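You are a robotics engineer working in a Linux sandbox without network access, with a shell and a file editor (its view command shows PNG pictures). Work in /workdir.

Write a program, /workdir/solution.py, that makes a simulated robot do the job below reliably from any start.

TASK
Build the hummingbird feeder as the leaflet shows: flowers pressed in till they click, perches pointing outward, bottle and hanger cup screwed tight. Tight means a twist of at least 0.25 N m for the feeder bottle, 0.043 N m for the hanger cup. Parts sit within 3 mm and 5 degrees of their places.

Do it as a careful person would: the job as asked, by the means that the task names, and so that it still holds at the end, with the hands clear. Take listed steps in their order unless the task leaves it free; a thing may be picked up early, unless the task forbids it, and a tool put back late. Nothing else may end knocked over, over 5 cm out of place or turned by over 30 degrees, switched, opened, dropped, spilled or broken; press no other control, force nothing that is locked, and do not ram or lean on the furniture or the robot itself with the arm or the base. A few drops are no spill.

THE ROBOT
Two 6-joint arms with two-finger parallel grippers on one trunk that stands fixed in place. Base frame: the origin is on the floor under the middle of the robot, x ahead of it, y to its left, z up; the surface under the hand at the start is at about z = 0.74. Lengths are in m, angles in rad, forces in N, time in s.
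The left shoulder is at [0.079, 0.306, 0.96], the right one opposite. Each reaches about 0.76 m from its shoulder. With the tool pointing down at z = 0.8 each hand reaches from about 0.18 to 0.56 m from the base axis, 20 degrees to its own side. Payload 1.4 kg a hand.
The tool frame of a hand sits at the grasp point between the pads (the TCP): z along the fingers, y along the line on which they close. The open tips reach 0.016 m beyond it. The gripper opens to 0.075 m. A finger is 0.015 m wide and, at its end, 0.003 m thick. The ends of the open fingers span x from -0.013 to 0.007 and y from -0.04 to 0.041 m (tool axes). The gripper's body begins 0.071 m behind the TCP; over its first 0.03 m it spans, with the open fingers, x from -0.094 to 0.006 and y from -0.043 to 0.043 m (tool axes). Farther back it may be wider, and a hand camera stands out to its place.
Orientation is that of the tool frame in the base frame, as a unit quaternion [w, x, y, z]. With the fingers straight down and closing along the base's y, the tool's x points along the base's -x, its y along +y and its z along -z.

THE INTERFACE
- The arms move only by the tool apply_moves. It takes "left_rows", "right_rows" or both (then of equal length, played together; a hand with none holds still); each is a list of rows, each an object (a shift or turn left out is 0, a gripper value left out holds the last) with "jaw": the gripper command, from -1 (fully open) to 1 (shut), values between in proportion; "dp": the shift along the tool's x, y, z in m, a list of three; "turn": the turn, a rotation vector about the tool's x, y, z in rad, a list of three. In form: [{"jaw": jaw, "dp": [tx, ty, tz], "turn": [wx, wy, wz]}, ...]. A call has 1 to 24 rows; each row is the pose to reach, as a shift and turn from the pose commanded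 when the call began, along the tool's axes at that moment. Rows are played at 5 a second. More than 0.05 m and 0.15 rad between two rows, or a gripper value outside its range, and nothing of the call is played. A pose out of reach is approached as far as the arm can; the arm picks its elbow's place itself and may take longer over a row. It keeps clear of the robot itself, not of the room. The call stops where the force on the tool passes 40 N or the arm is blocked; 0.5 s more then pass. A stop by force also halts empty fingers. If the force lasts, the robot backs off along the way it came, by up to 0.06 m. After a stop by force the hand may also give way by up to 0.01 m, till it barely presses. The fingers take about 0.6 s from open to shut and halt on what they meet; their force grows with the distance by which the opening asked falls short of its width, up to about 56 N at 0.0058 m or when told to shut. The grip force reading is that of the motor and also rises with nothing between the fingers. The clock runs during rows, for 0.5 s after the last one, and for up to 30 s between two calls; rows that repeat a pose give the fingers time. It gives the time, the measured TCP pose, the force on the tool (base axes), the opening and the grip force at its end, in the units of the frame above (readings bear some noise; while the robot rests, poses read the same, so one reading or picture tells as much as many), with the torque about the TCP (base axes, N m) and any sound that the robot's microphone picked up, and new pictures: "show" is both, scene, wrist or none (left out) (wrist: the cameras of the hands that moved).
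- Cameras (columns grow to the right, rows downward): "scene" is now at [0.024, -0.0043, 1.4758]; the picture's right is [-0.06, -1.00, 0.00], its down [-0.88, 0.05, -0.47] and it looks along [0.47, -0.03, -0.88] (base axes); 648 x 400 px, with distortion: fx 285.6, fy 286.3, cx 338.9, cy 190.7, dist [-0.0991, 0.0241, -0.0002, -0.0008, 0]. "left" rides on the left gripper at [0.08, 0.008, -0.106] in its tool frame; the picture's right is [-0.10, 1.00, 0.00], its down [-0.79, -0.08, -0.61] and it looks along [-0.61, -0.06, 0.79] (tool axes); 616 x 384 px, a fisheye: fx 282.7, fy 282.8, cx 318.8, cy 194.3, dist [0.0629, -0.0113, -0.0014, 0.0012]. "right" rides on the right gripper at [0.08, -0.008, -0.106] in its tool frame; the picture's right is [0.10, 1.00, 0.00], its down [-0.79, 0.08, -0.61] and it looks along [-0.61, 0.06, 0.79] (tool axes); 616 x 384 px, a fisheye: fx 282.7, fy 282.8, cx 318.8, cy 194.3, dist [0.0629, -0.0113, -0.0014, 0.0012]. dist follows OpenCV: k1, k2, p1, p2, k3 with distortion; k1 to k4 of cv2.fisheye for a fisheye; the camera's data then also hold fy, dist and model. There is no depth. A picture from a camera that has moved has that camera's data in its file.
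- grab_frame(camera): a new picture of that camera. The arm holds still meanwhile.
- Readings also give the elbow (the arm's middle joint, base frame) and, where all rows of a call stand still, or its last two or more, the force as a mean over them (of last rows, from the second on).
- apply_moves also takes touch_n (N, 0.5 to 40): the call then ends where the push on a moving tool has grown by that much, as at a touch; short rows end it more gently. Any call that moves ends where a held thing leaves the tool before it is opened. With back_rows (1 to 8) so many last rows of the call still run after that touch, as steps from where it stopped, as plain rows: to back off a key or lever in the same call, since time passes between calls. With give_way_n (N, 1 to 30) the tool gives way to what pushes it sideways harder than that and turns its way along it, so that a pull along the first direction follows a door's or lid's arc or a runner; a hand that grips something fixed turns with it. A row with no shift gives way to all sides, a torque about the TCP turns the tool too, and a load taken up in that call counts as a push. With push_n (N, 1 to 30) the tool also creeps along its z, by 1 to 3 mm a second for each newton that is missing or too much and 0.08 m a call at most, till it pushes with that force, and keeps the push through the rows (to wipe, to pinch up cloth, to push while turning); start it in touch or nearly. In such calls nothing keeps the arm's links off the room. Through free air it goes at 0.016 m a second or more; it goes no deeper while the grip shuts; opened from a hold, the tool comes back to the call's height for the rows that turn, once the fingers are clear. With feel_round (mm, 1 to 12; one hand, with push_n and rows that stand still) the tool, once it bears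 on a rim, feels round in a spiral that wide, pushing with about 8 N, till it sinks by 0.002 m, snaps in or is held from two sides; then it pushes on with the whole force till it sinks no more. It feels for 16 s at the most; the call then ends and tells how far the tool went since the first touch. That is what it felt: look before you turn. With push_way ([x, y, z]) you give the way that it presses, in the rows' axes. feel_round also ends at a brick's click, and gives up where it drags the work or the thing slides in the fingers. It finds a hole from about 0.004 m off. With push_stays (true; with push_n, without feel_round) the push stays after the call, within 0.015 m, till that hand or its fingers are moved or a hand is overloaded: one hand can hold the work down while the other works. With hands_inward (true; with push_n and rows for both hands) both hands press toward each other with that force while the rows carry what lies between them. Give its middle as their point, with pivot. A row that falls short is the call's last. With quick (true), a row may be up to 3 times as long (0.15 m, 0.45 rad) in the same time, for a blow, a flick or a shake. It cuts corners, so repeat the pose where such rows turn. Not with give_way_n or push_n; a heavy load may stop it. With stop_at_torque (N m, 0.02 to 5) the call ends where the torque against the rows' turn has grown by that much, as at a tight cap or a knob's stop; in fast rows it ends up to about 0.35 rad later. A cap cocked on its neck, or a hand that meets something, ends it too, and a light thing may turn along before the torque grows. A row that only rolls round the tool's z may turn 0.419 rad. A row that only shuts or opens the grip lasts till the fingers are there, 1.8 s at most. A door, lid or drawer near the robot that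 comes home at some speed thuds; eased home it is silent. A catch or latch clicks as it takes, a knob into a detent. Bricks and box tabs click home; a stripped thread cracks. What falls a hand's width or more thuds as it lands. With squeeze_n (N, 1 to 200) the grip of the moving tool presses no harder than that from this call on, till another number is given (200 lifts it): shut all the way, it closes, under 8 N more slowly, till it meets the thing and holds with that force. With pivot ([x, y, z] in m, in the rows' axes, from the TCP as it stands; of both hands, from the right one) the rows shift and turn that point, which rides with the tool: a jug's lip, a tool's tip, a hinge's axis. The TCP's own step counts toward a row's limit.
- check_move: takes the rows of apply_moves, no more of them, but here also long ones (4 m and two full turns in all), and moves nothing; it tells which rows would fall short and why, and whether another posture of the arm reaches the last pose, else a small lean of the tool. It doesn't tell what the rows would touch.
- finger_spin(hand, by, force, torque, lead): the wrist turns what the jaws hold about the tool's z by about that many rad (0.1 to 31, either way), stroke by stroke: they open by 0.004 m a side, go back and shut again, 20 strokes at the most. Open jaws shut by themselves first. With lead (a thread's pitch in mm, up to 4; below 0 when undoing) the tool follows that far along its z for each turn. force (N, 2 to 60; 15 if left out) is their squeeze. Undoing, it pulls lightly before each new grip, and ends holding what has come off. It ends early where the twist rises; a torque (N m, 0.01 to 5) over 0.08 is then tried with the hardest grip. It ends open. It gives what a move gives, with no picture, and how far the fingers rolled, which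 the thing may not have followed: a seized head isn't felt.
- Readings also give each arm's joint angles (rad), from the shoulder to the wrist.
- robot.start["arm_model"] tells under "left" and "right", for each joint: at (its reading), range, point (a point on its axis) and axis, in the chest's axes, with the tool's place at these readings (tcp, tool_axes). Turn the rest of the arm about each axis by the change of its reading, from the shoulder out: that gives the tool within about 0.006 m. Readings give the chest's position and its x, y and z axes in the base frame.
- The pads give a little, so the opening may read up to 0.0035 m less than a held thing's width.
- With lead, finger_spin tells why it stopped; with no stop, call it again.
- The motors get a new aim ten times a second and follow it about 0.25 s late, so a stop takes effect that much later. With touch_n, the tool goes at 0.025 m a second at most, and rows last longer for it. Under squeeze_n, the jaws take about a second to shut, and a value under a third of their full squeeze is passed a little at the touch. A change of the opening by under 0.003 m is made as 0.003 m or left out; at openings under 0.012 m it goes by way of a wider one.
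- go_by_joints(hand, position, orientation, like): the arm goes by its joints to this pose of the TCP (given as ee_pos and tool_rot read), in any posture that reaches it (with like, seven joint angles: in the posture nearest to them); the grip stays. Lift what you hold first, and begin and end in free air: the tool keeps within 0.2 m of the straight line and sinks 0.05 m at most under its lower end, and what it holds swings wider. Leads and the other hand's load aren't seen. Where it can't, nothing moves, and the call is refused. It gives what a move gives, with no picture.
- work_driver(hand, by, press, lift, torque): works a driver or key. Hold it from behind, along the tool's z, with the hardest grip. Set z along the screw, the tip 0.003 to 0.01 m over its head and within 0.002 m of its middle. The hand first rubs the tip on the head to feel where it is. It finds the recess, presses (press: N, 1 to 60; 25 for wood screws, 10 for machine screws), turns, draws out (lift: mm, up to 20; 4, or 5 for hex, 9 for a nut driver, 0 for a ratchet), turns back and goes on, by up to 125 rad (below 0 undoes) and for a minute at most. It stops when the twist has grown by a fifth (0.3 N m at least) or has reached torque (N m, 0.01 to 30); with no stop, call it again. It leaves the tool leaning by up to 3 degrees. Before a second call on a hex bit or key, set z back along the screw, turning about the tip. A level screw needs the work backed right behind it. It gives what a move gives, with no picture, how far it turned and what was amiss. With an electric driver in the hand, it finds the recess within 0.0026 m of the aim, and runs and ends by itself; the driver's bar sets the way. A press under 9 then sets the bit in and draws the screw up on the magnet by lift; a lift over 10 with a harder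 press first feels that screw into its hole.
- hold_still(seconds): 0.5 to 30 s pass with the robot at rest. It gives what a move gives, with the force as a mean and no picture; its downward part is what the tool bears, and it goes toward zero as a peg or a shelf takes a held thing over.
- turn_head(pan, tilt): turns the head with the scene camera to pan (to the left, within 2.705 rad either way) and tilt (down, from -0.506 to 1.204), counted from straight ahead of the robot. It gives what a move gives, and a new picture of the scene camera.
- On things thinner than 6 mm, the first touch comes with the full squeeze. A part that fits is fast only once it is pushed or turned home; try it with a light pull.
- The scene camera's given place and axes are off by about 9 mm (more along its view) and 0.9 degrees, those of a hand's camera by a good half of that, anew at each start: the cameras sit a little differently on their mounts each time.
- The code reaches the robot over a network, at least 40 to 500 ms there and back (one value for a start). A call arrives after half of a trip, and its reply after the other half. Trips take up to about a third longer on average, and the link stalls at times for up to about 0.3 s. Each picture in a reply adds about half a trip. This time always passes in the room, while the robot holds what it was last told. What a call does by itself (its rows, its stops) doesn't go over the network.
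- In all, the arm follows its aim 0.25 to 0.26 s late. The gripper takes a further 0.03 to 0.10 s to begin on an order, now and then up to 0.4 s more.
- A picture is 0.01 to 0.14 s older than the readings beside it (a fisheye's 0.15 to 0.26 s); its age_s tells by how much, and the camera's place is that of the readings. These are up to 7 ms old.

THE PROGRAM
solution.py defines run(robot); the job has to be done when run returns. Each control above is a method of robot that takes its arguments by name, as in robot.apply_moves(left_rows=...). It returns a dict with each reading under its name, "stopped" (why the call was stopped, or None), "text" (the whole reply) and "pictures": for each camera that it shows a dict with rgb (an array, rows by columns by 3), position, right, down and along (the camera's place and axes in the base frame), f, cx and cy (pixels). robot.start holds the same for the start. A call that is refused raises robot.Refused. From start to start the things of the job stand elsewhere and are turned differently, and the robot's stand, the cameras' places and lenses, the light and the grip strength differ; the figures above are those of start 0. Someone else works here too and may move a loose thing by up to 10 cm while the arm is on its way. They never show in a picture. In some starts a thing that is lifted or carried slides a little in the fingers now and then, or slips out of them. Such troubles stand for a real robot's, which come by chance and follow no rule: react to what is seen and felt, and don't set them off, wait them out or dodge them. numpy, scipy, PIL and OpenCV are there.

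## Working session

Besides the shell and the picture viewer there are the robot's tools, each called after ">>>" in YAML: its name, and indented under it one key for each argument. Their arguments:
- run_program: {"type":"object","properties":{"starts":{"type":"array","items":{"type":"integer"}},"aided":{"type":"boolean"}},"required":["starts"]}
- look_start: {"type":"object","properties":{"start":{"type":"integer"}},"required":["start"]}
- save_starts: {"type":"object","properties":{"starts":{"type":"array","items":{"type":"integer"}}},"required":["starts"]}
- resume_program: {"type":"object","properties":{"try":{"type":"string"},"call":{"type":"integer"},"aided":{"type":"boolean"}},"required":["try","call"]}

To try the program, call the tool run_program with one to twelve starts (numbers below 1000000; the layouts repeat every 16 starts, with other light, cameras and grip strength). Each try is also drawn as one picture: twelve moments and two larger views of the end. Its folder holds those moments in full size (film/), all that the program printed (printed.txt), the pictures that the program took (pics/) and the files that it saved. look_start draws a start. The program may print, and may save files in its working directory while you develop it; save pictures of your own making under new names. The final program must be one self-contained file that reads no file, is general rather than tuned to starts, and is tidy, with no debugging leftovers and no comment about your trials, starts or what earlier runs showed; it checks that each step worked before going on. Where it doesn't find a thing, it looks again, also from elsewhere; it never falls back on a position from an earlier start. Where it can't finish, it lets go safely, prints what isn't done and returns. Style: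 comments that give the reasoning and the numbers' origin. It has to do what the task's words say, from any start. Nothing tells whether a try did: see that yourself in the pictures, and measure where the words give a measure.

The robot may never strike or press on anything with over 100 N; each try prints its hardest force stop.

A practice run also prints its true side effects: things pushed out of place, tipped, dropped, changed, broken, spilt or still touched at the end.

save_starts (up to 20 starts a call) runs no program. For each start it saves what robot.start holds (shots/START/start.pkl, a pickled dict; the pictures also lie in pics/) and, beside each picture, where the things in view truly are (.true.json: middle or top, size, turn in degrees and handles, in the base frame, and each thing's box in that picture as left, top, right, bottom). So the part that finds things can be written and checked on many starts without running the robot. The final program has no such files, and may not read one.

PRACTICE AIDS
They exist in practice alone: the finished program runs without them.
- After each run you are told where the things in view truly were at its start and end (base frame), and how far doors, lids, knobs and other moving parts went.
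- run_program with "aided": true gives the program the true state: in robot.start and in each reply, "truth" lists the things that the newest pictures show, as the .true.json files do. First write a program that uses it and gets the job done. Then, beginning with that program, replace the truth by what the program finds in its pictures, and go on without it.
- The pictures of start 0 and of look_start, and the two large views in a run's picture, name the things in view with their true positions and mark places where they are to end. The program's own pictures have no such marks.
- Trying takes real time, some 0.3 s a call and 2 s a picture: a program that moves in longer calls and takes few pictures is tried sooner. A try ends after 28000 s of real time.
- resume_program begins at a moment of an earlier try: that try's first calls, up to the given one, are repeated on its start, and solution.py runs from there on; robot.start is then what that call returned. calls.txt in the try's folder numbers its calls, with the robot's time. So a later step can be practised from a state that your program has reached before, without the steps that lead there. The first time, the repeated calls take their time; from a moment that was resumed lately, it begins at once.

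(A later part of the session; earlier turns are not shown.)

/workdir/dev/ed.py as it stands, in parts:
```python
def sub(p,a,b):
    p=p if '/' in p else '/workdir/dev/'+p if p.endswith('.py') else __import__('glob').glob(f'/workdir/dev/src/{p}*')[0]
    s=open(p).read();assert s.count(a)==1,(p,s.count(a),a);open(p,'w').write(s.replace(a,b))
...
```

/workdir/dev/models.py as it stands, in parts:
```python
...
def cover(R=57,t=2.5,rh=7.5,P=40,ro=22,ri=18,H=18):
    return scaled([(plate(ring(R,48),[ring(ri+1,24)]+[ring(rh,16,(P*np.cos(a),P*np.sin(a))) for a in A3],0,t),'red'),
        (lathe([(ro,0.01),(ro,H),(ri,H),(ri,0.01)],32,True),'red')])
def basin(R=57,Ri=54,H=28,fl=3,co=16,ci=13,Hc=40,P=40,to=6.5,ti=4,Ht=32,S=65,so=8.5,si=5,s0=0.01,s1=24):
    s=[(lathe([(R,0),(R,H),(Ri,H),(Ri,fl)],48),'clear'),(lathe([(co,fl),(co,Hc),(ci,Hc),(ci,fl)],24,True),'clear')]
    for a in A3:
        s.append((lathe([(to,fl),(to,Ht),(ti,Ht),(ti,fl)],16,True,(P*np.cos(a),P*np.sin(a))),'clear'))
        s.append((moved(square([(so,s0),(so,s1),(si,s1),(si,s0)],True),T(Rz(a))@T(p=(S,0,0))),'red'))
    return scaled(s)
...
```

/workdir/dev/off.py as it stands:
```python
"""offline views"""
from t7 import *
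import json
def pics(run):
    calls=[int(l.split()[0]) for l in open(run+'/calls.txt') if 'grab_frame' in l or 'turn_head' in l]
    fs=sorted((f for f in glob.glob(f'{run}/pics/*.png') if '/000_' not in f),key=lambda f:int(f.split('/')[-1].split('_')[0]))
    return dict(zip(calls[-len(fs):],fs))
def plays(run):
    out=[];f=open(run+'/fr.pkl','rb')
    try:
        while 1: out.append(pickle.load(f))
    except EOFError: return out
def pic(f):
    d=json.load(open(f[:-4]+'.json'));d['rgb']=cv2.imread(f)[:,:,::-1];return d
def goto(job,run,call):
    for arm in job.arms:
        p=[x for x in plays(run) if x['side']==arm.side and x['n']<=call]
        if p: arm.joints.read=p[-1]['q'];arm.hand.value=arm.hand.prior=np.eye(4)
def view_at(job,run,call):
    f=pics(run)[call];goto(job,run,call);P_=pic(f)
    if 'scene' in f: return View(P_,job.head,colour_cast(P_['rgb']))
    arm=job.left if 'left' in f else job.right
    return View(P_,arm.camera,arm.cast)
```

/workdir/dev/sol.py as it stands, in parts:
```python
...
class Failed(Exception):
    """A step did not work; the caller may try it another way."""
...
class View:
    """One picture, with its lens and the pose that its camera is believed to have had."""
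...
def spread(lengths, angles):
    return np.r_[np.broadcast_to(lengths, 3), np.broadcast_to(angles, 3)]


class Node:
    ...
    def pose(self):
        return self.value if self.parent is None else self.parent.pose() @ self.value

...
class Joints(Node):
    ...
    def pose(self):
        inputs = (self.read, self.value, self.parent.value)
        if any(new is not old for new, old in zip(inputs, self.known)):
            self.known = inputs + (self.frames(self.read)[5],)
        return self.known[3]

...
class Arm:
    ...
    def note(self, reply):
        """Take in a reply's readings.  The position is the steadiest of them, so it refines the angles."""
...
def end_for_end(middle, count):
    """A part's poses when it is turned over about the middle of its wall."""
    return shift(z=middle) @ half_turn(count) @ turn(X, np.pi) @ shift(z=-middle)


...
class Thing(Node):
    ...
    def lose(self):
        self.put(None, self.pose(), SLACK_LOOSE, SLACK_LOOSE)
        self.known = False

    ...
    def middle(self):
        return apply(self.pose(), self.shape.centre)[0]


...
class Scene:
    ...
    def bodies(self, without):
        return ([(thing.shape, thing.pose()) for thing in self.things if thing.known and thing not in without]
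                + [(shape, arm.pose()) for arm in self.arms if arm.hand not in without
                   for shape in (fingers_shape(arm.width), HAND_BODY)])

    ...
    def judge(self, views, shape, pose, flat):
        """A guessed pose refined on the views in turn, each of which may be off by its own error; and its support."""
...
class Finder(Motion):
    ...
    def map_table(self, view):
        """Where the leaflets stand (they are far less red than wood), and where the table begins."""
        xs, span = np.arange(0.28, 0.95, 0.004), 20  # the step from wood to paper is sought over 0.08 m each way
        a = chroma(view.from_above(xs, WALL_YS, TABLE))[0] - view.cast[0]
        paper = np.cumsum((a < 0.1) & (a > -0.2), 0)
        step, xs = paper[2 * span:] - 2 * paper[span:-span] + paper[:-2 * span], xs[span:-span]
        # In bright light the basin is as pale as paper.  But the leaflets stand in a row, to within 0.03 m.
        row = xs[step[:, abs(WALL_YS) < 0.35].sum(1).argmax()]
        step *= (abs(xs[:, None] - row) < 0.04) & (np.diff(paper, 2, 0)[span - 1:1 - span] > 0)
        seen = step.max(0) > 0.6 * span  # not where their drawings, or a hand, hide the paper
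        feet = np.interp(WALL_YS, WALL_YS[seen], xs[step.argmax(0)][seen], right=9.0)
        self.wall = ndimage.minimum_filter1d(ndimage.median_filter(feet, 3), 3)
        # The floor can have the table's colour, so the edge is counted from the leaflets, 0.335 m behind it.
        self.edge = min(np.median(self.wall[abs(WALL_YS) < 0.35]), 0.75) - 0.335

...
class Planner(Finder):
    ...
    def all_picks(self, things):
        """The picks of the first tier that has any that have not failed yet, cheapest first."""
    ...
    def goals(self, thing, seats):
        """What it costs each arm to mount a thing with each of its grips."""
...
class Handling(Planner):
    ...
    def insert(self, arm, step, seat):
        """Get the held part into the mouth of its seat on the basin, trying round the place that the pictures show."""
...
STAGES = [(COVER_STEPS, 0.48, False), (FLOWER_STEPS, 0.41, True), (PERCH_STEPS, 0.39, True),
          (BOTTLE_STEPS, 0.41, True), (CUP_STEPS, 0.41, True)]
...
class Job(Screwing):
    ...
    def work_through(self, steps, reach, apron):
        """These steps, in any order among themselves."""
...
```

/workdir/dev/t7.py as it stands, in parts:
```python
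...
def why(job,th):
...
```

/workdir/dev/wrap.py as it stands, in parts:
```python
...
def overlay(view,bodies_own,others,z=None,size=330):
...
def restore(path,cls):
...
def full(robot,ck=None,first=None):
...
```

View /workdir/tmp/a.png

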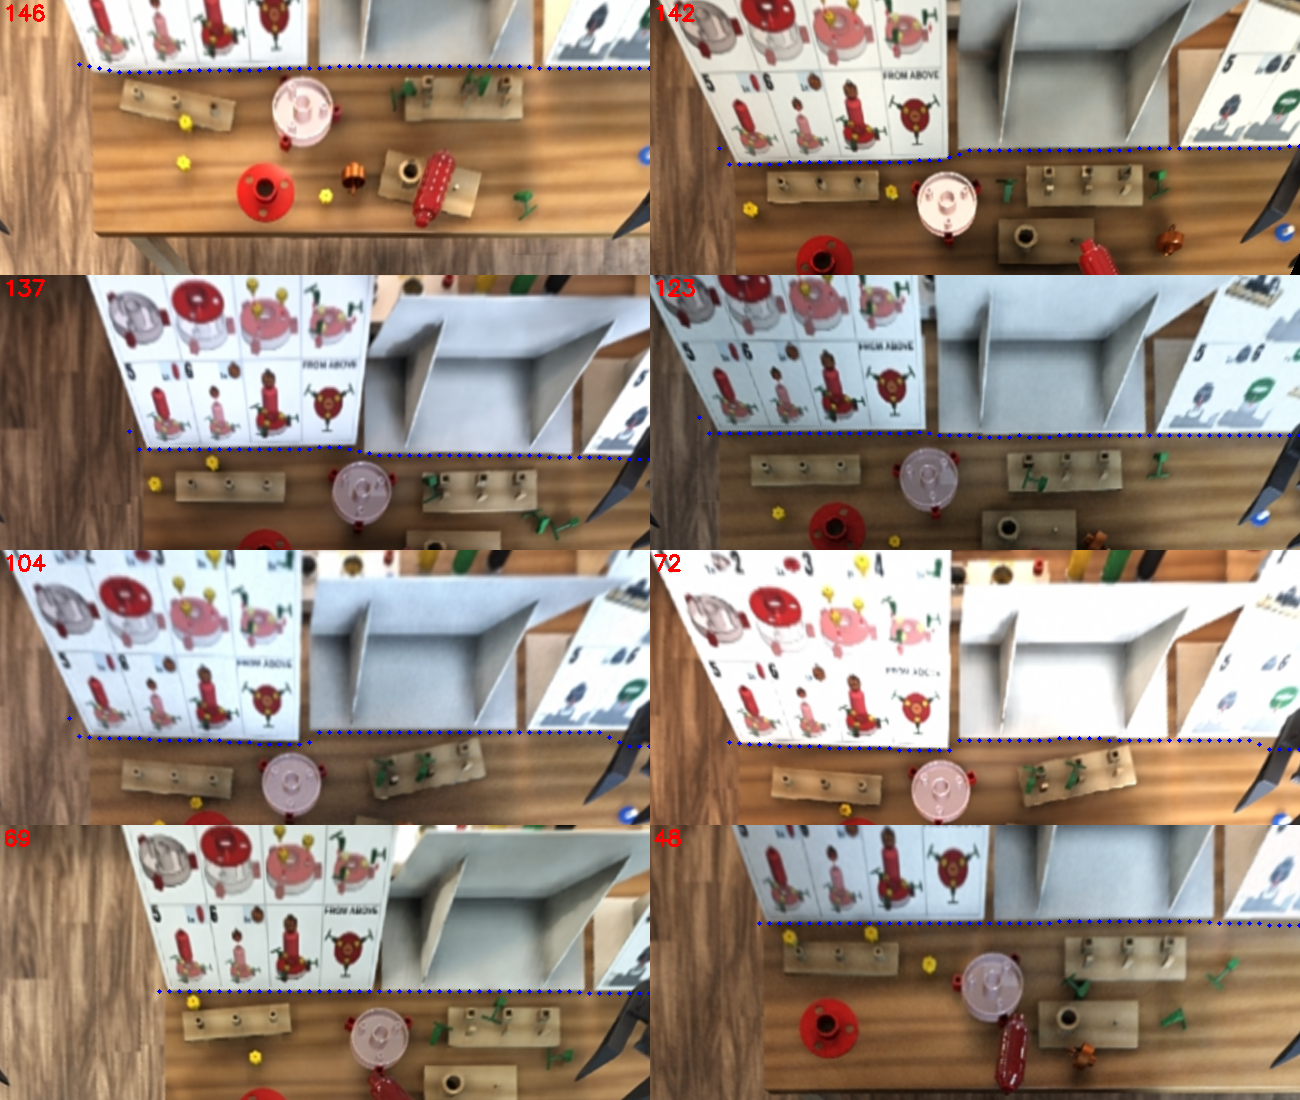

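```bash
cd /workdir/dev; python3 - <<'EOF'
from ed import *
sub('75','ndimage.median_filter(feet, 3)','ndimage.median_filter(feet, 5)')
EOF
cd /workdir; sed -n '150,215p' runs/057_start145/calls.txt | tr '\n' ';' | cut -c1-1800; echo; cat runs/057_start145/printed.txt | head -8; ls runs/058_start145/ck; ls runs/057_start145/pics | grep png | tail -22 | tr '\n' ' '; grep -n "CHECKPOINT\|FAILED" runs/058_start145/log.txt; sed -n 150,300p dev/src/50_arm.py
```

```text
150 287.2 s apply_moves;151 288.4 s apply_moves;152 288.5 s grab_frame;153 290.2 s apply_moves;154 291.4 s apply_moves;155 292.4 s apply_moves;156 294.0 s apply_moves;157 296.4 s apply_moves;158 296.5 s grab_frame;159 297.2 s check_move;160 300.9 s apply_moves;161 301.7 s go_by_joints;162 302.5 s go_by_joints;163 303.5 s apply_moves;164 305.1 s apply_moves;165 305.9 s go_by_joints;166 306.6 s go_by_joints;167 306.8 s check_move;168 308.6 s apply_moves;169 308.6 s grab_frame;170 310.5 s check_move;171 313.3 s apply_moves;172 316.1 s apply_moves;173 316.2 s grab_frame;174 318.9 s check_move;175 322.3 s apply_moves;176 325.5 s apply_moves;177 325.6 s grab_frame;178 325.8 s check_move;179 330.2 s apply_moves;180 330.3 s grab_frame;181 330.6 s check_move;182 335.2 s apply_moves;183 335.3 s grab_frame;184 343.0 s go_by_joints;185 343.8 s go_by_joints;186 343.9 s check_move;187 348.6 s apply_moves;188 348.6 s grab_frame;189 350.0 s go_by_joints;190 350.8 s go_by_joints;191 350.9 s grab_frame;192 355.9 s go_by_joints;193 356.7 s go_by_joints;194 356.8 s grab_frame;195 362.2 s go_by_joints;196 363.0 s go_by_joints;197 363.1 s grab_frame;198 368.6 s go_by_joints;199 369.4 s go_by_joints;200 369.4 s grab_frame;201 375.6 s go_by_joints;202 376.3 s go_by_joints;203 376.4 s grab_frame;204 382.4 s go_by_joints;205 383.2 s go_by_joints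;206 383.3 s grab_frame;207 388.6 s go_by_joints;208 389.4 s go_by_joints;209 389.5 s grab_frame;210 394.8 s go_by_joints;211 395.6 s go_by_joints;212 395.6 s grab_frame;213 401.4 s go_by_joints;214 402.2 s go_by_joints;215 402.3 s grab_frame;

Trying again: the left arm stopped: stopped in row 15 (left hand): the held thing left the tool; the commanded pose is now the measured one.
Trying again: there is no way to take and mount a cover.
Trying again: there is no way to take and mount a cover.
Trying again: there is no way to take and mount a cover.
Trying again: there is no way to take and mount a cover.
Trying again: there is no way to take and mount a cover.
Trying again: there is no way to take and mount a cover.
Trying again: there is no way to take and mount a cover.
161.pkl
181.pkl
47.pkl
155_right.png 159_right.png 165_right.png 169_right.png 178_left.png 181_left.png 187_left.png 199_left.png 203_left.png 208_scene.png 211_left.png 214_left.png 220_scene.png 223_scene.png 226_scene.png 229_scene.png 232_scene.png 235_scene.png 238_scene.png 241_scene.png 244_scene.png 247_scene.png 18:[47] CHECKPOINT stage cover t=80 cpu=6
78:[161] CHECKPOINT held0 t=296 cpu=56
80:[161] CHECKPOINT held cover t=296 cpu=56
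99:[181] CHECKPOINT mounted cover t=325 cpu=58
101:[181] FAILED stop after cover
        """Take in a reply's readings.  The position is the steadiest of them, so it refines the angles."""
        q = np.delete(reply[self.side + "_joint angles"], 2)
        told = frame(Rotation.from_quat(np.roll(reply[self.side + "_tool_rot"], -1)).as_matrix(),
                     reply[self.side + "_ee_pos"])
        frames = self.origin @ link_frames(self.sign, q)
        weights = 1 / spread(0.12 * MM, 0.001)  # these, and the angles' 0.0006, are the readings' rounding and noise
        rows = weights[:, None] * (adjoint(inverse(frames[5])) @ joint_motions(self.sign, frames))
        q = q + np.linalg.solve(rows.T @ rows + np.eye(6) / 0.0006 ** 2,
                                rows.T @ (weights * to_twist(inverse(frames[5]) @ told)))
        # The unexplained error belongs to a posture: it fades as the arm moves on, and a new one comes.
        keep = np.exp(-abs(q - self.q).max() / 0.4)
        covariance = self.hand.belief.covariance
        covariance[self.hand.slot] *= keep
        covariance[:, self.hand.slot] *= keep
        self.hand.loosen(WOBBLE * np.sqrt(1.03 - keep ** 2))
        self.hand.value = self.hand.prior = from_twist(keep * to_twist(self.hand.value))
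        self.joints.play, self.joints.read = self.joints.play_at(q), q
        self.width = reply[self.side + "_width"]
        self.force, self.twist = np.array(reply[self.side + "_force"]), reply[self.side + "_moment"][2]
        self.sounds.extend(word for word in ("snap", "pop") if word in reply.get("text", ""))

    def solve(self, poses):
        """The readings at which the hand truly has these poses."""
        true = joints_for(self.sign, inverse(self.foot.pose()) @ poses)
        q = true - self.joints.value[:6]
        good = leeway(q) > -0.1
        for _ in range(2):
            q[good] = true[good] - self.joints.causes(q[good]) @ self.joints.value
        return q

    def solve_near(self, poses):
        """The same close to the present posture, where the hand's present error holds too."""
        return self.solve(poses @ inverse(self.hand.value))

    def rows(self, aims):
        twists, last = to_twist(inverse(self.read_pose(self.aim)) @ self.read_pose(aims)), np.zeros(3)
        for twist in twists:  # past half a turn, a rotation vector has to run on and not flip
            twist[3:] = last = min(twist[3:], twist[3:] - 2 * np.pi * unit(twist[3:]),
                                   key=lambda way: np.linalg.norm(way - last))
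        jaw = 1 - 2 * self.jaw / FULL_OPENING
        return {self.side + "_rows": [{"dp": t[:3].tolist(), "turn": t[3:].tolist(), "jaw": jaw} for t in twists]}

    def allowed(self, corners):
        """Whether the robot, which keeps clear of itself, would go through these postures."""
        postures = np.vstack([np.linspace(a, b, 24 // len(corners) + 1)[1:]
                              for a, b in zip([self.q] + corners, corners)])
        try:
            return "short" not in self.robot.check_move(**self.rows(postures))["text"]
        except self.robot.Refused:
            return True  # too long to be checked in one go; play notices a row that falls short

    def play(self, aims, **options):
        """Send the joints' aims as rows.  Raises Failed if the robot stops or falls short on the way."""
        for some in np.array_split(aims, (len(aims) + 19) // 20):
            try:
                reply = self.robot.apply_moves(**self.rows(some), **options)
            except self.robot.Refused as refusal:
                raise Failed(f"the robot refuses a move of the {self.side} arm: {refusal}")
            self.note(reply)
            self.aim = some[-1]
            if reply["stopped"] or "out of reach" in reply["text"]:
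                self.other.note(reply)
                self.take_aim()
                self.other.take_aim()  # a stop resets what both arms were told
                raise Failed(f"the {self.side} arm stopped: {reply['stopped'] or 'out of reach'}")

    def take_aim(self):
        """After a stop the robot's commanded pose is unknown: command the present one outright."""
        for _ in range(4):
            self.aim, pose = self.q, self.read_pose(self.q)
            try:
                return self.note(self.robot.go_by_joints(
                    hand=self.side, position=pose[:3, 3].tolist(), like=np.insert(self.q, 2, 0).tolist(),
                    orientation=np.roll(Rotation.from_matrix(pose[:3, :3]).as_quat(), 1).tolist()))
            except self.robot.Refused:  # too near the robot itself: up and away from it first
                away = pose[:3, :3].T @ [0.006, -0.004 * self.sign, 0.01]
                self.note(self.robot.apply_moves(**{self.side + "_rows": [{"dp": away.tolist()}]}))

    def bearing(self, q):
        """How far the joints' aims have to lead to bear the held part."""
        if not self.held:
            return np.zeros(6)
        middle = apply(self.read_pose(q) @ self.held.value, self.held.shape.centre)[0]
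        return self.winding(q, middle, self.held.kind.weight * Z)

    def lead(self, ways, q=None):
        """What to add to the joints' aims so that they arrive, moving these ways (-1 to 1)."""
        return ways * FRICTION + self.bearing(self.q if q is None else q)

    def spaced(self, aims):
        """The aims, with more between them wherever a step would pass a row's limits (0.05 m, 0.15 rad)."""
        if not np.isfinite(aims).all():
            raise Failed(f"the {self.side} arm cannot reach that far")
        out, last = [], self.aim
        for aim in aims:
            step = to_twist(inverse(self.read_pose(last)) @ self.read_pose(aim))
            count = int(max(np.linalg.norm(step[:3]) / 0.044, np.linalg.norm(step[3:]) / 0.135)) + 1
            out += list(np.linspace(last, aim, count + 1)[1:])
            last = aim
        return np.array(out)

    def leading(self, postures):
        """Aims for these postures, each joint's leading by its friction in the way that it moves."""
        ways = np.clip((self.aim - self.q - self.lead(0)) / FRICTION, -1, 1)
        aims, last = [], self.q
        for q in postures:
            ways = np.clip(ways + (q - last) / 0.001, -1, 1)
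            aims.append(q + self.lead(ways, q))
            last = q
        return np.array(aims + aims[-1:])

    def follow(self, postures):
        self.play(self.spaced(self.leading(postures)))
        # Near itself the robot may cut a row a little short without a word; all later rows would be off by that.
        lag = self.aim - self.q - self.lead(0)
        excess = lag - np.clip(lag, -2 * FRICTION, 2 * FRICTION)
        miss = to_twist(inverse(self.read_pose(self.q)) @ self.read_pose(self.q + excess))
        if (abs(miss) > spread(5 * MM, 0.03)).any():
            self.take_aim()

    def winding(self, postures, point, force):
        """How far each joint's aim has to lead for the hand to exert this force at a point."""
        return np.r_[force, np.cross(point, force)] @ joint_motions(self.sign, self.joints.frames(postures)) / STIFFNESS

    def settle(self, held, target, allowed, tries=4):
        """Bring a frame that rides on the hand to a target, within what is allowed along and about its axes.

        The big joints stick and then jump by 2 mm or so, so the wrist makes the last, small corrections.
        Each move lands about 0.7 mm off by chance, so more tries only help by luck.
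        """
        for _ in range(tries):
            pose = self.pose() @ held
            miss = to_twist(inverse(pose) @ target) / allowed
            if abs(miss).max() < 1:
                return
            rows = adjoint(inverse(pose)) @ joint_motions(self.sign, self.joints.frames(self.q)) / allowed[:, None]
            for moving in (np.arange(6) > 2, np.ones(6, bool)):
                some = rows * moving
                step = np.linalg.solve(some.T @ some + np.eye(6) / 0.02 ** 2, some.T @ miss)
                if abs(rows @ step - miss).max() < 0.7:
                    break
            way = np.sign(step) * (abs(step) > 0.001)
            aim = self.q + step * abs(way) + self.lead(way * SHORT_MOVE)
            self.play(self.spaced([(self.aim + aim) / 2, aim, aim]))

    def travel(self, corners):
        """Straight in joint space from corner to corner, slowing at each so that the lag cuts none."""
        postures, last = [], self.q
        for q in corners:
            poses = self.read_pose(np.linspace(last, q, 9))
            steps = to_twist(inverse(poses[:-1]) @ poses[1:])
```

```bash
cd /workdir; cat > solution.py <<'EOF'
import sys; sys.path.insert(0,'/workdir/dev')
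from wrap import *
import sol
def run(robot):
    def first(job):
        sol.STAGES[:]=[STAGES[0]]*3
        job.check_perches=lambda:None
        for arm in job.arms:
            arm.note(robot.start);arm.held=None;arm.aim=arm.q
        job.cover.lose()
        del job.check_perches
        job.work_through(*STAGES[0])
        raise Failed('stop')
    full(robot,'/workdir/runs/058_start145/ck/161.pkl',first)
EOF
cat dev/build.py; cat dev/src/55_kinds.py
```

```text
import glob,os
def source(): return '\n\n\n'.join(open(f).read().strip('\n') for f in sorted(glob.glob('/workdir/dev/src/*.py')))+'\n'
def build():
    s=source();p='/workdir/dev/sol.py'
    if not os.path.exists(p) or open(p).read()!=s: open(p,'w').write(s)
build()
# ---------------------------------------------------------------- the kinds of things, and how to hold them

class Grips:
    """Hand poses in a part's frame, with the width between the pads and whether they do for mounting."""

    def __init__(self, shape, spots, weight):
        """spots: (middle between the pads, turns of the closing line y, width, mm from the fingertips, mounts)."""
        poses, widths, mounts = [], [], []
        for middle, turns, width, inset, mount in spots:
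            some = combos(shift(*np.multiply(middle, MM)), turns, turn(Y, circle(24)), turn(Z, [0, np.pi]),
                          shift(z=(inset - FINGER[-1, 0]) * MM))
            some = some[self.gap(shape, some, (width + 5) * MM) > 1.5 * MM]
            poses.append(some)
            widths += [width * MM] * len(some)
            mounts.append(-some[:, 2, 2] > mount)
        self.poses, self.widths, self.mounts = np.concatenate(poses), np.array(widths), np.concatenate(mounts)
        # Thin spots make poor grips, and so do those far from the middle of a heavy part: the pads hold
        # about 0.08 N m before it swings round.
        levers = np.linalg.norm(self.poses[:, :3, 3] - shape.centre, axis=1)
        self.costs = 0.8 * (self.widths < 6 * MM) + 4 * ramp(weight * levers, 0.07, 0.09)

    @staticmethod
    def gap(shape, poses, opening):
        """How near the fingers are to the part itself."""
        hand = hand_spheres(opening)
        return (shape.distance(apply(poses, hand[:, :3]), 0.05) - hand[:, 3]).min(-1)


class Kind:
    """period: the turn about z after which it looks the same.  tumbles: the orientations to try when it may
    lie any way.  level: it normally stands flat.  twins: poses that look nearly like its own.
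    squeeze (N): enough to carry it, too little to dent it.  weight (N): as the hand reads it."""

    def __init__(self, name, shape, colour, period, tumbles=None, level=False, spots=(), squeeze=25, weight=0.0,
                 screwed=False, twins=()):
        self.name, self.shape, self.colour, self.period, self.twins = name, shape, colour, period, twins
        self.tumbles, self.level, self.squeeze, self.weight, self.screwed = tumbles, level, squeeze, weight, screwed
        self.grips = Grips(shape, spots, weight) if spots else None


def half_turn(count):
    return turn(Z, circle(count, np.pi))


def end_for_end(middle, count):
    """A part's poses when it is turned over about the middle of its wall."""
    return shift(z=middle) @ half_turn(count) @ turn(X, np.pi) @ shift(z=-middle)


# A grip mounts its part if the fingers point down the part's axis at least this well (a cosine).
# What is to be screwed has to be held straight from behind.
SLANTED, STRAIGHT, NEVER = 0.49, 0.999, 2  # up to 60 degrees off the axis; on it; not at all
# The spots' places and widths are those of the shapes' walls.
BASIN = Kind("basin", basin_shape(), CLEAR, 2 * np.pi / 3, level=True, weight=2.0,
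             spots=[((x, y, 15), turn(Z, angle), 16.6, 5.5, NEVER)
                    for (x, y), angle in zip(on_thirds(SOCKET_CIRCLE + 3), THIRDS)])
COVER = Kind("cover", cover_shape(), RED, 2 * np.pi / 3, all_turns(120, 4, 2 * np.pi / 3), level=True,
             spots=[((0, 0, z), half_turn(9), 46.6, 5.5, SLANTED) for z in (12, 14.5)])
FLOWER = Kind("flower", flower_shape(), YELLOW, np.pi / 3, all_turns(100, 2, np.pi / 3),
              spots=[((0, 0, 20), half_turn(3), 22.9, 4.5, SLANTED), ((0, 0, 5), half_turn(6), 7.4, 5, NEVER),
                     ((0, 0, 20), turn(Z, 30 * DEG) @ half_turn(3), 24.9, 4.5, NEVER)])
PERCH = Kind("perch", perch_shape(), GREEN, 2 * np.pi, all_turns(150, 20),
             spots=[((0, 0, 28), half_turn(1), 13.1, 6, SLANTED), ((2, 0, 31), half_turn(1), 13.1, 4.5, SLANTED),
                    ((0, 0, 8), half_turn(2), 10.1, 5, NEVER), ((21, 0, 25), turn(X, circle(12, np.pi)), 5, 4, NEVER)]
             + [((33.5, y, 25), turn(Y, circle(12, np.pi)) @ turn(Z, np.pi / 2), 5, 4, NEVER) for y in (-13, 13)])
BOTTLE = Kind("bottle", bottle_shape(), RED, 0, all_turns(500, 1), squeeze=45, weight=1.6, screwed=True,
              twins=end_for_end(73 * MM, 1),
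              spots=[((0, 0, z), half_turn(4), 55, 10, mount)
                     for z, mount in ((42, NEVER), (56, NEVER), (80, NEVER), (108, STRAIGHT))]
              + [((0, 0, 9), half_turn(12), 25.2, 6, NEVER)])
CUP = Kind("hanger cup", cup_shape(), COPPER, np.pi, all_turns(180, 3, np.pi), squeeze=15, screwed=True,
           twins=end_for_end(23 * MM, 4),
           spots=[((0, 0, 24), half_turn(12), 45.2, 6, STRAIGHT), ((0, 0, 3.5), half_turn(12), 18.8, 5, NEVER)])
# The boards that the parts came on are only known as obstacles.
BOARDS = [Kind("flower board", flower_board_shape(), BOARD, np.pi, level=True),
          Kind("perch board", perch_board_shape(), BOARD, 2 * np.pi, level=True),
          Kind("bottle rack", rack_shape(), BOARD, 2 * np.pi, level=True)]
# The gripper's body and roll housing, as far as they hide things from the other camera.
HAND_BODY = Shape([(prism(oblong(-94, 6, -43, 43), -101, -57), NOTHING),
                   (prism(ring(32, 10, (-44, 0)), -200, -100), NOTHING)])

# How far a thing may have shifted unseen: standing flat, lying any way, in the fingers, mounted.
SLACK_LEVEL, SLACK_LOOSE = spread((0.02, 0.02, 0), (0, 0, 0.2)), spread(0.008, 0.15)
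SLACK_HELD, SLACK_MOUNTED = spread(3 * MM, 0.15), spread(2.5 * MM, 0.1)


class Thing(Node):
    def __init__(self, belief, kind):
        self.kind, self.shape, self.known, self.slack = kind, kind.shape, False, SLACK_LOOSE
        self.failed, self.turned = [], 0.0  # the picks that did not work; how far it has been screwed down
        self.reversed = 0.0  # how much speaks for its lying the other way round
        super().__init__(belief, None, np.eye(4), np.zeros(6))

    def give(self):
        """Its motions along and about the axes in which it gives: at its middle, its seat or the pads."""
        seat = np.eye(4) if isinstance(self.parent, Thing) else inverse(self.value)
        axes = adjoint(shift(*self.shape.centre) if self.parent is None else seat)
        axes[5] *= self.kind.period > 0  # no picture shows a round thing's turn about its axis
        return axes

    def blur(self, deviation):
        return self.give() @ super().blur(deviation) @ self.give().T

    def put(self, parent, pose, deviation, slack):
        self.reset(parent, pose if parent is None else inverse(parent.pose()) @ pose, deviation)
        self.known, self.slack = True, slack

    def lose(self):
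        self.put(None, self.pose(), SLACK_LOOSE, SLACK_LOOSE)
        self.known = False

    def stand(self, pose, doubt):
        """Level on the table at this place and heading."""
        pose = shift(pose[0, 3], pose[1, 3], TABLE) @ turn(Z, heading(pose))
        self.put(None, pose, spread((doubt, doubt, 1 * MM), (0.003, 0.003, doubt / 0.04)), SLACK_LEVEL)

    def trouble(self, arm):
        """An added cost for each grip: those like one that has failed are tried last."""
        poses = self.kind.grips.poses
        return sum((3 * ramp(angle_between(poses, pick.grip), 0.7, 0) for pick in self.failed if pick.arm is arm),
                   np.zeros(len(poses)))

    def middle(self):
        return apply(self.pose(), self.shape.centre)[0]
```

>>> resume_program:
  try: "057_start145"
  call: 160

```text
start 145: the program ran to its end; ended at 403 s after 51 calls; force stops 0; side effects: none; picture: runs/059_start145/film.png
truly, at the start (base frame, m): feeder basin middle [0.469, -0.022, 0.76], turned 91.0 degrees; feeder cover middle [0.338, 0.165, 0.749], turned 26.0 degrees; feeder perch middle [0.54, -0.304, 0.754], turned -51.0 degrees; feeder perch middle [0.364, -0.39, 0.747], turned 105.0 degrees; feeder perch middle [0.495, -0.446, 0.754], turned -161.0 degrees; feeder flower middle [0.485, 0.329, 0.752], turned 28.0 degrees; feeder flower middle [0.302, 0.035, 0.752], turned -11.0 degrees; feeder flower middle [0.458, 0.178, 0.752], turned 105.0 degrees; feeder bottle middle [0.495, -0.15, 0.768], turned -173.0 degrees; hanger cup middle [0.391, -0.426, 0.767], turned 53.0 degrees; bottle rack middle [0.358, -0.231, 0.755], turned -103.0 degrees; perch board middle [0.505, -0.33, 0.755], turned -90.0 degrees; flower board middle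 [0.512, 0.223, 0.752], turned -101.0 degrees; water filter leaflet middle [0.681, -0.29, 0.873], turned 90.0 degrees; feeder leaflet middle [0.688, 0.159, 0.873], turned -90.0 degrees
truly, at the end (base frame, m): feeder basin middle [0.446, 0.042, 0.76], turned 89.0 degrees; feeder cover middle [0.405, 0.096, 0.773], turned -26.0 degrees; feeder perch middle [0.54, -0.304, 0.754], turned -51.0 degrees; feeder perch middle [0.364, -0.39, 0.747], turned 105.0 degrees; feeder perch middle [0.495, -0.446, 0.754], turned -161.0 degrees; feeder flower middle [0.485, 0.329, 0.752], turned 28.0 degrees; feeder flower middle [0.302, 0.035, 0.752], turned -11.0 degrees; feeder flower middle [0.458, 0.178, 0.752], turned 105.0 degrees; feeder bottle middle [0.495, -0.15, 0.768], turned -173.0 degrees; hanger cup middle [0.391, -0.426, 0.767], turned 53.0 degrees; bottle rack middle [0.358, -0.231, 0.755], turned -103.0 degrees; new diaphragm middle [0.41, -0.73, 0.749], turned -90.0 degrees; perch board middle [0.505, -0.33, 0.755], turned -90.0 degrees; flower board middle [0.512, 0.223, 0.752], turned -101.0 degrees
Trying again: there is no way to take and mount a cover.
Trying again: there is no way to take and mount a cover.
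Trying again: there is no way to take and mount a cover.
Trying again: there is no way to take and mount a cover.
Trying again: there is no way to take and mount a cover.
Trying again: there is no way to take and mount a cover.
Trying again: there is no way to take and mount a cover.
Trying again: there is no way to take and mount a cover.
Trying again: there is no way to take and mount a cover.
Trying again: there is no way to take and mount a cover.
Trying again: there is no way to take and mount a cover.
Trying again: there is no way to take and mount a cover.
Giving up there is no way to take and mount a cover
undone ['cover', 'flower 1', 'flower 2', 'flower 3', 'perch 1', 'perch 2', 'perch 3', 'bottle', 'hanger cup'] real 126 cpu 58
```

```bash
cd /workdir; head -30 runs/059_start145/log.txt | cut -c1-200; ls runs/059_start145/ck; cd dev; python3 ov.py 059:145 160-180; cd ../tmp/m; cat > ../p3.py <<'EOF'
import sys; sys.path.insert(0,'/workdir/dev')
from off import *
cks=sorted(glob.glob('/workdir/runs/059_start145/ck/*.pkl'),key=lambda f:int(f.split('/')[-1][:-4]))
job=restore(cks[1],Job);print(cks[1])
print('basin',ps(job.basin.pose()),'cover',ps(job.cover.pose()),job.cover.known,job.cover.middle(),job.cover.parent)
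g=job.goals(job.cover,COVER_STEPS[0].seats)
print({a.side:(np.isfinite(c).sum(),c.min()) for a,c in g.items()})
print('cover picks',len(job.all_picks([job.cover])),'basin picks',len(job.all_picks([job.basin])))
why(job,job.cover)
EOF
OMP_NUM_THREADS=1 python3 ../p3.py
```

```text
[161] CHECKPOINT stage cover t=0 cpu=2
[161] >work_through 
[163] >take_aim left lag [ 1.  0.  0.  0. -0. -0.] F [-0.3 -1.1  0.2]
[164] >take_aim right lag [0. 0. 0. 0. 0. 0.] F [-0.5 -0.8 -0.5]
[169] obs S basin ok sup 0.08 0.16 0.65 0.49 0.49 n 141 rel [-23.8 63.0 0.5 mm 0.0 0.1 -2.6 deg] own 67.3 0.3s
[172] obs L basin NO sup 0.23 n 336 rel [0.0 0.0 0.0 mm 0.0 0.0 0.0 deg] own 0.0 0.1s
[172] obs L flower8 ok sup 0.82 n 84 rel [-0.2 -0.7 -0.2 mm -0.1 0.3 -0.2 deg] own 0.2 0.0s
[175] obs L basin ok sup 0.49 n 396 rel [1.5 1.8 -0.3 mm 0.2 -0.1 0.4 deg] own 0.7 0.1s
[175] obs L flower8 ok sup 0.82 n 86 rel [0.4 -1.4 -0.0 mm -0.2 0.0 -0.0 deg] own 0.7 0.0s
[175] obs L cover ok sup 0.67 n 331 rel [0.0 0.0 0.0 mm -0.0 -0.1 -0.1 deg] own 0.1 0.1s
[175] IDENT at [0.382 0.145] -> cover(402.3 103.2 27.3 | yaw 123.1 tilt 155.1) [0.67 0.67 0.67 0.67 0.67 0.66] 8.0s
[175] <plan_slide (433.7 51.9 -0.3 | yaw -0.4 tilt 0.0) unease 0.0 edge 0.249 none
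[175] <plan NONE
[175] FAILED there is no way to take and mount a cover
[175] >take_aim left lag [  3. -13.  -2.   1.   8.   4.] F [0.  0.1 0.5]
[176] >take_aim right lag [-0.  0. -0. -0.  0.  2.] F [-1.4 -0.3  0. ]
[180] obs S basin ok sup 0.79 n 116 rel [0.0 -0.1 -0.0 mm -0.0 -0.0 -0.1 deg] own 0.1 0.0s
[180] <plan_slide (433.7 51.9 -0.3 | yaw -0.4 tilt 0.0) unease 0.0 edge 0.249 none
[180] <plan NONE
[180] FAILED there is no way to take and mount a cover
[180] >take_aim left lag [ -7. -10.  -9.   3. -11. -10.] F [ 0.6 -0.6 -0.6]
[181] >take_aim right lag [ 0. -0.  0. -0. -0. -2.] F [0.1 0.7 0.6]
[183] obs S basin ok sup 0.80 n 114 rel [-0.0 -0.0 0.1 mm -0.0 -0.0 -0.0 deg] own 0.0 0.0s
[183] <plan_slide (433.6 51.9 -0.3 | yaw -0.4 tilt 0.0) unease 0.0 edge 0.249 none
[183] <plan NONE
[183] FAILED there is no way to take and mount a cover
[183] >take_aim left lag [-0. -0. -1.  2. -2. -0.] F [ 0.   0.4 -0.7]
[184] >take_aim right lag [ 0.  0. -0. -0. -0.  0.] F [ 0.1  0.4 -0.1]
[186] obs S basin ok sup 0.80 n 115 rel [-0.1 -0.0 0.2 mm 0.0 -0.0 -0.0 deg] own 0.0 0.0s
[186] <plan_slide (433.6 51.8 -0.3 | yaw -0.4 tilt 0.0) unease 5.0 edge 0.249 none
161.pkl
175.pkl
180.pkl
183.pkl
186.pkl
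189.pkl
192.pkl
195.pkl
198.pkl
201.pkl
204.pkl
207.pkl
210.pkl
5
/workdir/runs/059_start145/ck/175.pkl
basin (433.7 51.9 -0.3 | yaw -0.4 tilt 0.0) cover (402.3 103.2 27.3 | yaw 123.1 tilt 155.1) True [0.405 0.1   0.759] None
{'left': (np.int64(138), np.float64(6.381661127319305e-07)), 'right': (np.int64(90), np.float64(0.170365738901902))}
cover picks 0 basin picks 6
cover (402.3 103.2 27.3 | yaw 123.1 tilt 155.1) mid [0.405 0.1   0.759]
```

View /workdir/tmp/a.png

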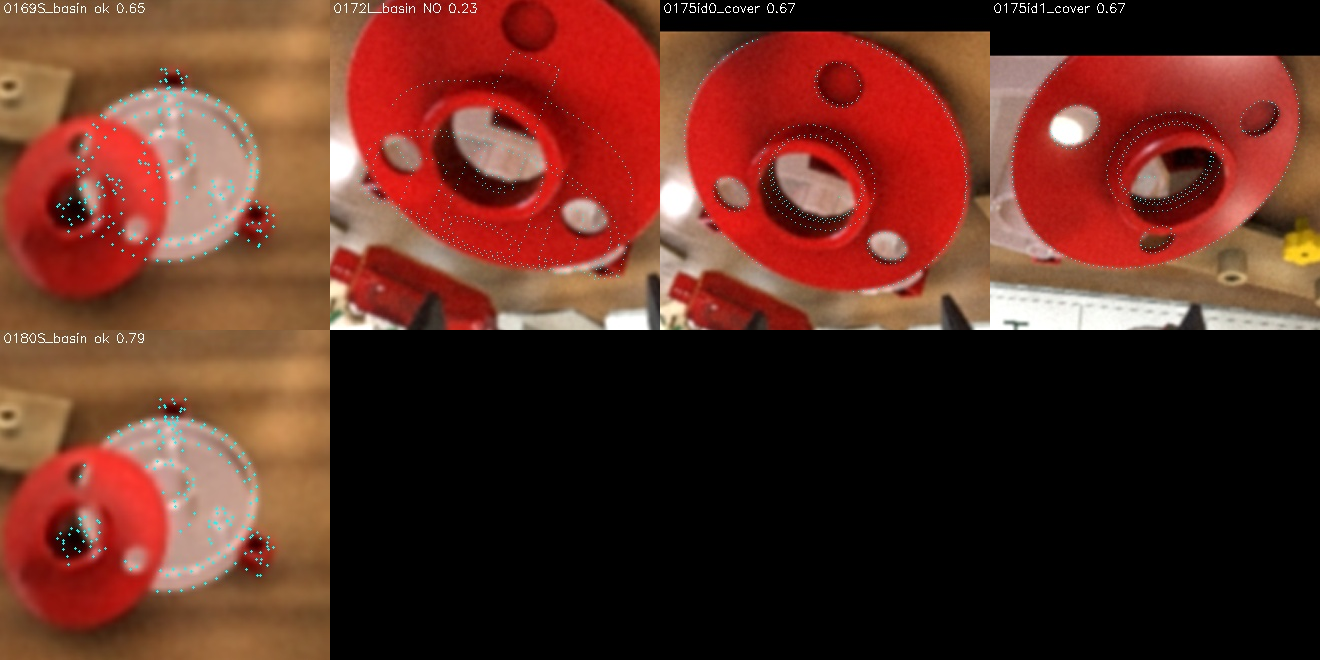

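```bash
cd /workdir/tmp/m; grep -n "def cover_shape" -A14 ../../dev/src/20*; grep -n "^THIRDS" ../../dev/src/*; sed -n 130,284p ../../dev/src/30_vision.py; cat > ../p4.py <<'EOF'
import sys; sys.path.insert(0,'/workdir/dev')
from off import *
run='/workdir/runs/059_start145'
job=restore(run+'/ck/175.pkl',Job)
print(pics(run))
EOF
OMP_NUM_THREADS=1 python3 ../p4.py | cut -c1-600
```

```text
142:def cover_shape(outer=57, thick=3, hole=8.1, collar_outer=23.3, collar_inner=18.3, top=17.6):
143-    holes = [ring(collar_inner + 1, 24)] + [ring(hole, 16, c) for c in on_thirds(TUBE_CIRCLE)]
144-    return Shape([(plate(ring(outer, 48), holes, 0, thick), RED),
145-                  (tube(collar_outer, collar_inner, 0.01, top, 32), RED)])
146-
147-
148-def flower_shape(stem=3.7, tip=2.3, under=15.7, top=23.5, petal=4.95, petal_circle=7.5):
149-    angle = circle(36)
150-    aside = (angle + np.pi / 6) % (np.pi / 3) - np.pi / 6
151-    reach = petal_circle * np.cos(aside) + np.sqrt(petal ** 2 - (petal_circle * np.sin(aside)) ** 2)
152-    head = reach[:, None] * np.c_[np.cos(angle), np.sin(angle)]
153-    return Shape([(lathe([(tip, 0), (stem, 1.5), (stem, under + 1)], 12), YELLOW), (prism(head, under, top), YELLOW)])
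154-
155-
156-def perch_shape(peg=5.05, tip=3.5, taper=2.8, under=18.8, block=6.55, top=34.2, arm_z=25, arm=33.5, bar=21.1, wire=2.5):
../../dev/src/20_shapes.py:124:THIRDS = circle(3)
        sides = front[shape.sides]
        edge = np.flatnonzero((sides[:, 0] != sides[:, 1]) | (shape.sharp & sides.all(1)))
        a, b = vertices[shape.edges[edge, 0]], vertices[shape.edges[edge, 1]]
        length = np.linalg.norm(unit(a) - unit(b), axis=1) * self.focal[0] + 1e-9
        ends = np.cumsum(length)
        step = np.clip(ends[-1] / 150, 1.5, 3.0)
        along = np.arange(step / 2, ends[-1], step)
        k = np.searchsorted(ends, along)
        points = b[k] + (a[k] - b[k]) * ((ends[k] - along) / length[k])[:, None]
        inside = self.shows(points)
        # Where it is seen nearly end on, it is too uncertain where a tinted wall begins to mirror.
        inside &= ~shape.glossy[shape.sides[edge[k], 0]] | (abs((unit(b[k] - a[k]) * unit(points)).sum(1)) < 0.8)
        points, k = points[inside], k[inside]
        across = unit(np.cross(b[k] - a[k], points))

        axis, spread = cone(shape, pose)
        triangles, colours = [], []
        for body, body_pose in bodies:
            other_axis, other_spread = cone(body, body_pose)
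            if np.arccos(np.clip(axis @ other_axis, -1, 1)) < spread + other_spread:
                vertices, front = seen(body, body_pose)
                triangles.append(vertices[body.faces[front]])
                colours.append(body.colours[front])
        triangles, colours = np.vstack(triangles), np.concatenate(colours + [[NOTHING]])
        (d0, f0), (d1, f1) = (cast_rays(triangles, unit(unit(points) + side * 0.7 / self.focal[0] * across))
                              for side in (-1, 1))
        flip = d1 < d0
        near, far = colours[np.where(flip, f1, f0)], colours[np.where(flip, f0, f1)]
        # Just inside a rounded silhouette the surface is already several mm nearer than the edge.
        depth = np.linalg.norm(points, axis=1)
        keep = ((np.maximum(d0, d1) > depth - 2 * MM) & (np.minimum(d0, d1) > depth - 12 * MM)
                & np.isin(near, shape.colours) & (near != NOTHING)
                & ((abs(d0 - d1) > 2 * MM) | shape.sharp[edge[k]] | (near != far)))
        return points[keep], np.where(flip[:, None], -across, across)[keep], near[keep], far[keep]

    def find_edges(self, pixels, normals, near, far, reach):
        """How far along its normal each edge point's match lies in the picture, and a weight for it.

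        A match is a peak of the colour gradient where the shape's colour ends; shadows do not pass that.
        """
        offsets = np.arange(-reach - 2, reach + 2.01, 0.5)
        strip = self.sample(pixels[:, None] + normals[:, None] * offsets[:, None])
        slope = np.linalg.norm(strip[:, 2:] - strip[:, :-2], axis=2)
        before, here, after = slope[:, 2:-4], slope[:, 3:-3], slope[:, 4:-2]
        offsets = offsets[4:-4]
        own = np.zeros(strip.shape[:2])
        for colour in np.unique(near):
            own[near == colour] = likeness(colour, strip[near == colour], self.cast)
        inner, outer = own[:, :-8], own[:, 8:]
        gate = ramp(np.where((near == far)[:, None], np.maximum(inner, outer), inner - outer), 0, 0.5)
        # The grain alone makes slopes of about 2 grey levels.
        gate = gate * ramp(here, 2, 7) * (here >= before) * (here > after)
        best = (gate * np.minimum(here, 40) ** 0.5 * np.exp(-(offsets / reach) ** 2)).argmax(1)
        pick = np.arange(len(best)), best
        bend = np.minimum(before[pick] - 2 * here[pick] + after[pick], -1e-6)
        return offsets[best] + np.clip(0.25 * (before[pick] - after[pick]) / bend, -0.3, 0.3), gate[pick]

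    def measure(self, shape, pose, bodies, reach):
        """Normal equations (6 x 6, 6) for the motion that lays the shape on its edges in the picture,
        and the counts of outline points (found, expected)."""
        points, across, near, far = self.outline(shape, pose, bodies)
        crease = near == far
        if crease.all():
            return np.zeros((6, 6)), np.zeros(6), np.zeros(2)
        pixels = self.project(points)
        slopes = np.stack([self.project(points + 1e-6 * axis) - pixels for axis in np.eye(3)], -1) / 1e-6
        tangent = unit((slopes @ np.cross(across, points)[..., None])[..., 0])
        normals = np.c_[tangent[:, 1], -tangent[:, 0]]
        pull = (normals[:, None] @ slopes)[:, 0]
        outward = np.sign((pull * across).sum(1))[:, None]
        offset, weight = self.find_edges(pixels, normals * outward, near, far, reach)
        # Creases are faint and close together, so they only count once the silhouette is in place.
        share = np.where(crease, 0.4 * (reach <= 3), 1.0)
        count = np.array([(share * (weight > 0.3) * ramp(abs(offset), 1.6, 0.6)).sum(), share.sum()])
        weight = weight * share / (1 + (offset / (0.4 * reach)) ** 2) ** 2
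        # Neighbours share their errors (blur, glints, the shape's own): only so many count as independent.
        weight *= min(1.0, (15 if shape.glossy.any() else 40) / share.sum()) / (0.2 * reach) ** 2
        pull = pull * outward @ self.pose[:3, :3].T
        rows = np.c_[pull, np.cross(apply(self.pose, points), pull), ~crease]
        normal, gradient = rows.T @ (rows * weight[:, None]), rows.T @ (weight * offset)
        # Glare can make a whole silhouette look wider or narrower, which must not pass for depth.
        swell = normal[:6, 6] / (normal[6, 6] + GLARE ** -2)
        return normal[:6, :6] - np.outer(swell, normal[6, :6]), gradient[:6] - swell * gradient[6], count


def match_poses(views, points, colours, turns, around, reach, heights, count, hide):
    """Poses of a body on the table that best explain the colour patches near a place, best first.

    Each turn's silhouette is drawn on a level plane and slid over the picture of that plane, by FFT.
    hide: points of other known things, whose patches are blanked.
    """
    centre = (points.min(0) + points.max(0)) / 2
    radius = np.linalg.norm(points - centre, axis=1).max()
    cell = match_cell(radius)
    size = fft.next_fast_len(int(2 * (1.15 * radius + reach) / cell) + 4, True)
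    steps = (np.arange(size) - size // 2) * cell
    plane = TABLE + min(radius / 2, 0.02)
    # A band-pass makes the score rest on outlines, so that it bears gaps and touching neighbours.
    wave = np.hypot(*np.meshgrid(fft.fftfreq(size), fft.rfftfreq(size), indexing="ij")) * 2 * np.pi
    band = (np.exp(-(0.5 * wave) ** 2) * (1 - 0.9 * np.exp(-(3 * wave) ** 2))).astype(np.float32)
    patches = []
    for view in views:
        patch = view.from_above(around[0] + steps, around[1] + steps, plane)
        free = 1 - stamp(view.onto_plane(hide, plane), around[0] + steps, around[1] + steps)
        patches.append({c: fft.rfft2((likeness(c, patch, view.cast) * free).astype(np.float32))
                        for c in np.unique(colours)})
    found = []
    slide = fft.fftfreq(size) * size * cell
    too_far = np.hypot(slide[:, None], slide) > reach
    for some in np.array_split(turns, len(turns) * max(len(points), size * size) // 400000 + 1):
        cloud = apply(some, points - centre)
        middle = np.c_[np.tile(around[:2], (len(some), 1)), TABLE - cloud[..., 2].min(1)]
        cloud += middle[:, None]
        total = np.zeros((len(heights), len(some), size, size), np.float32)
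        for view, patch in zip(views, patches):
            order = np.argsort(cloud[..., 2], axis=1) if len(patch) > 1 else np.arange(len(points))[None]
            cells = np.round((view.onto_plane(cloud, plane) - around[:2]) / cell).astype(int) + size // 2
            cells = np.take_along_axis(np.clip(cells, 0, size - 1), order[..., None], 1)
            drawn = np.zeros((len(some), size, size), np.uint8)
            drawn[np.arange(len(some))[:, None], cells[..., 0], cells[..., 1]] = colours[order]
            spectra = {c: fft.rfft2((drawn == c).astype(np.float32)) for c in patch}
            score = fft.irfft2(sum(spectra[c].conj() * band * patch[c] for c in patch), (size, size))
            score /= np.sqrt(sum(abs(s) ** 2 * band for s in spectra.values()).sum((1, 2)))[:, None, None]
            spot = np.r_[around[:2], plane]
            for k, height in enumerate(heights):
                parallax = (view.onto_plane(spot + height * Z, plane) - spot[:2]) / cell
                total[k] += np.roll(score, -np.round(parallax).astype(int), (1, 2))
        total[:, :, too_far] = -np.inf
        flat = np.moveaxis(total, 0, 1).reshape(len(some), -1)
        k, i, j = np.unravel_index(flat.argmax(1), (len(heights), size, size))
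        poses = frame(place=middle + np.c_[slide[i], slide[j], np.take(heights, k)]) @ some @ shift(*-centre)
        found += zip(flat.max(1), poses)
    best = []
    for _, pose in sorted(found, key=lambda entry: -entry[0]):
        if all(angle_between(pose, other) > 0.4 for other in best):
            best.append(pose)
        if len(best) == count:
            break
    return best


def match_cell(radius):
    """Some 28 cells across a body show its outline and keep the search quick."""
    return float(np.clip(round(radius / 14, 4), 1.5 * MM, 4 * MM))


def stamp(points, xs, ys):
    """A map over xs, ys that is 1 in and next to the cells that hold the points."""
    cells = np.round((points - [xs[0], ys[0]]) / (xs[1] - xs[0])).astype(int)
    cells = cells[(cells >= 0).all(1) & (cells < [len(xs), len(ys)]).all(1)]
    out = np.zeros((len(xs), len(ys)), np.uint8)
    out[cells[:, 0], cells[:, 1]] = 1
    return cv2.dilate(out, np.ones((3, 3), np.uint8))


{168: '/workdir/runs/059_start145/pics/200_scene.png', 171: '/workdir/runs/059_start145/pics/203_left.png', 174: '/workdir/runs/059_start145/pics/206_left.png', 179: '/workdir/runs/059_start145/pics/212_scene.png', 182: '/workdir/runs/059_start145/pics/215_scene.png', 185: '/workdir/runs/059_start145/pics/218_scene.png', 188: '/workdir/runs/059_start145/pics/221_scene.png', 191: '/workdir/runs/059_start145/pics/224_scene.png', 194: '/workdir/runs/059_start145/pics/227_scene.png', 197: '/workdir/runs/059_start145/pics/230_scene.png', 200: '/workdir/runs/059_start145/pics/233_scene.png', 203: '/
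```

```bash
cd /workdir/tmp/m; cat > ../p4.py <<'EOF'
import sys; sys.path.insert(0,'/workdir/dev')
from off import *
run='/workdir/runs/059_start145'
job=restore(run+'/ck/175.pkl',Job)
def va(call):
    goto(job,run,call+1);return View(pic(pics(run)[call]),job.left.camera,job.left.cast)
views=[va(171),va(174)]
pose=job.cover.pose();job.cover.known=False
ims=[]
for name,tw_ in (('same',np.eye(4)),('flip',end_for_end(1.5*MM,1)[0])):
    sc,p=job.judge(views,COVER.shape,pose@tw_,False);print(name,sc,ps(p))
    for v in views:
        f=Fit(v,[(COVER.shape,np.eye(4))],job.bodies(()),p,np.diag(spread(3*MM,.03)**2),NARROW);print('  ',f.count,f.support)
        ims.append(overlay(v,[(COVER.shape,f.pose)],job.bodies(())))
cv2.imwrite('/workdir/tmp/a.png',np.hstack(ims))
EOF
OMP_NUM_THREADS=1 python3 ../p4.py | cut -c1-600
```

```text
same 0.6668386336296398 (403.2 103.7 27.4 | yaw 123.0 tilt 155.1)
   [215.726 323.   ] 0.6597121277800119
   [222.459 331.2  ] 0.6636614343675457
flip 0.789141365693071 (404.0 102.8 24.6 | yaw 123.0 tilt 25.1)
   [252.959 322.2  ] 0.7754712056984178
   [268.81 332.6 ] 0.7986035290803368
```

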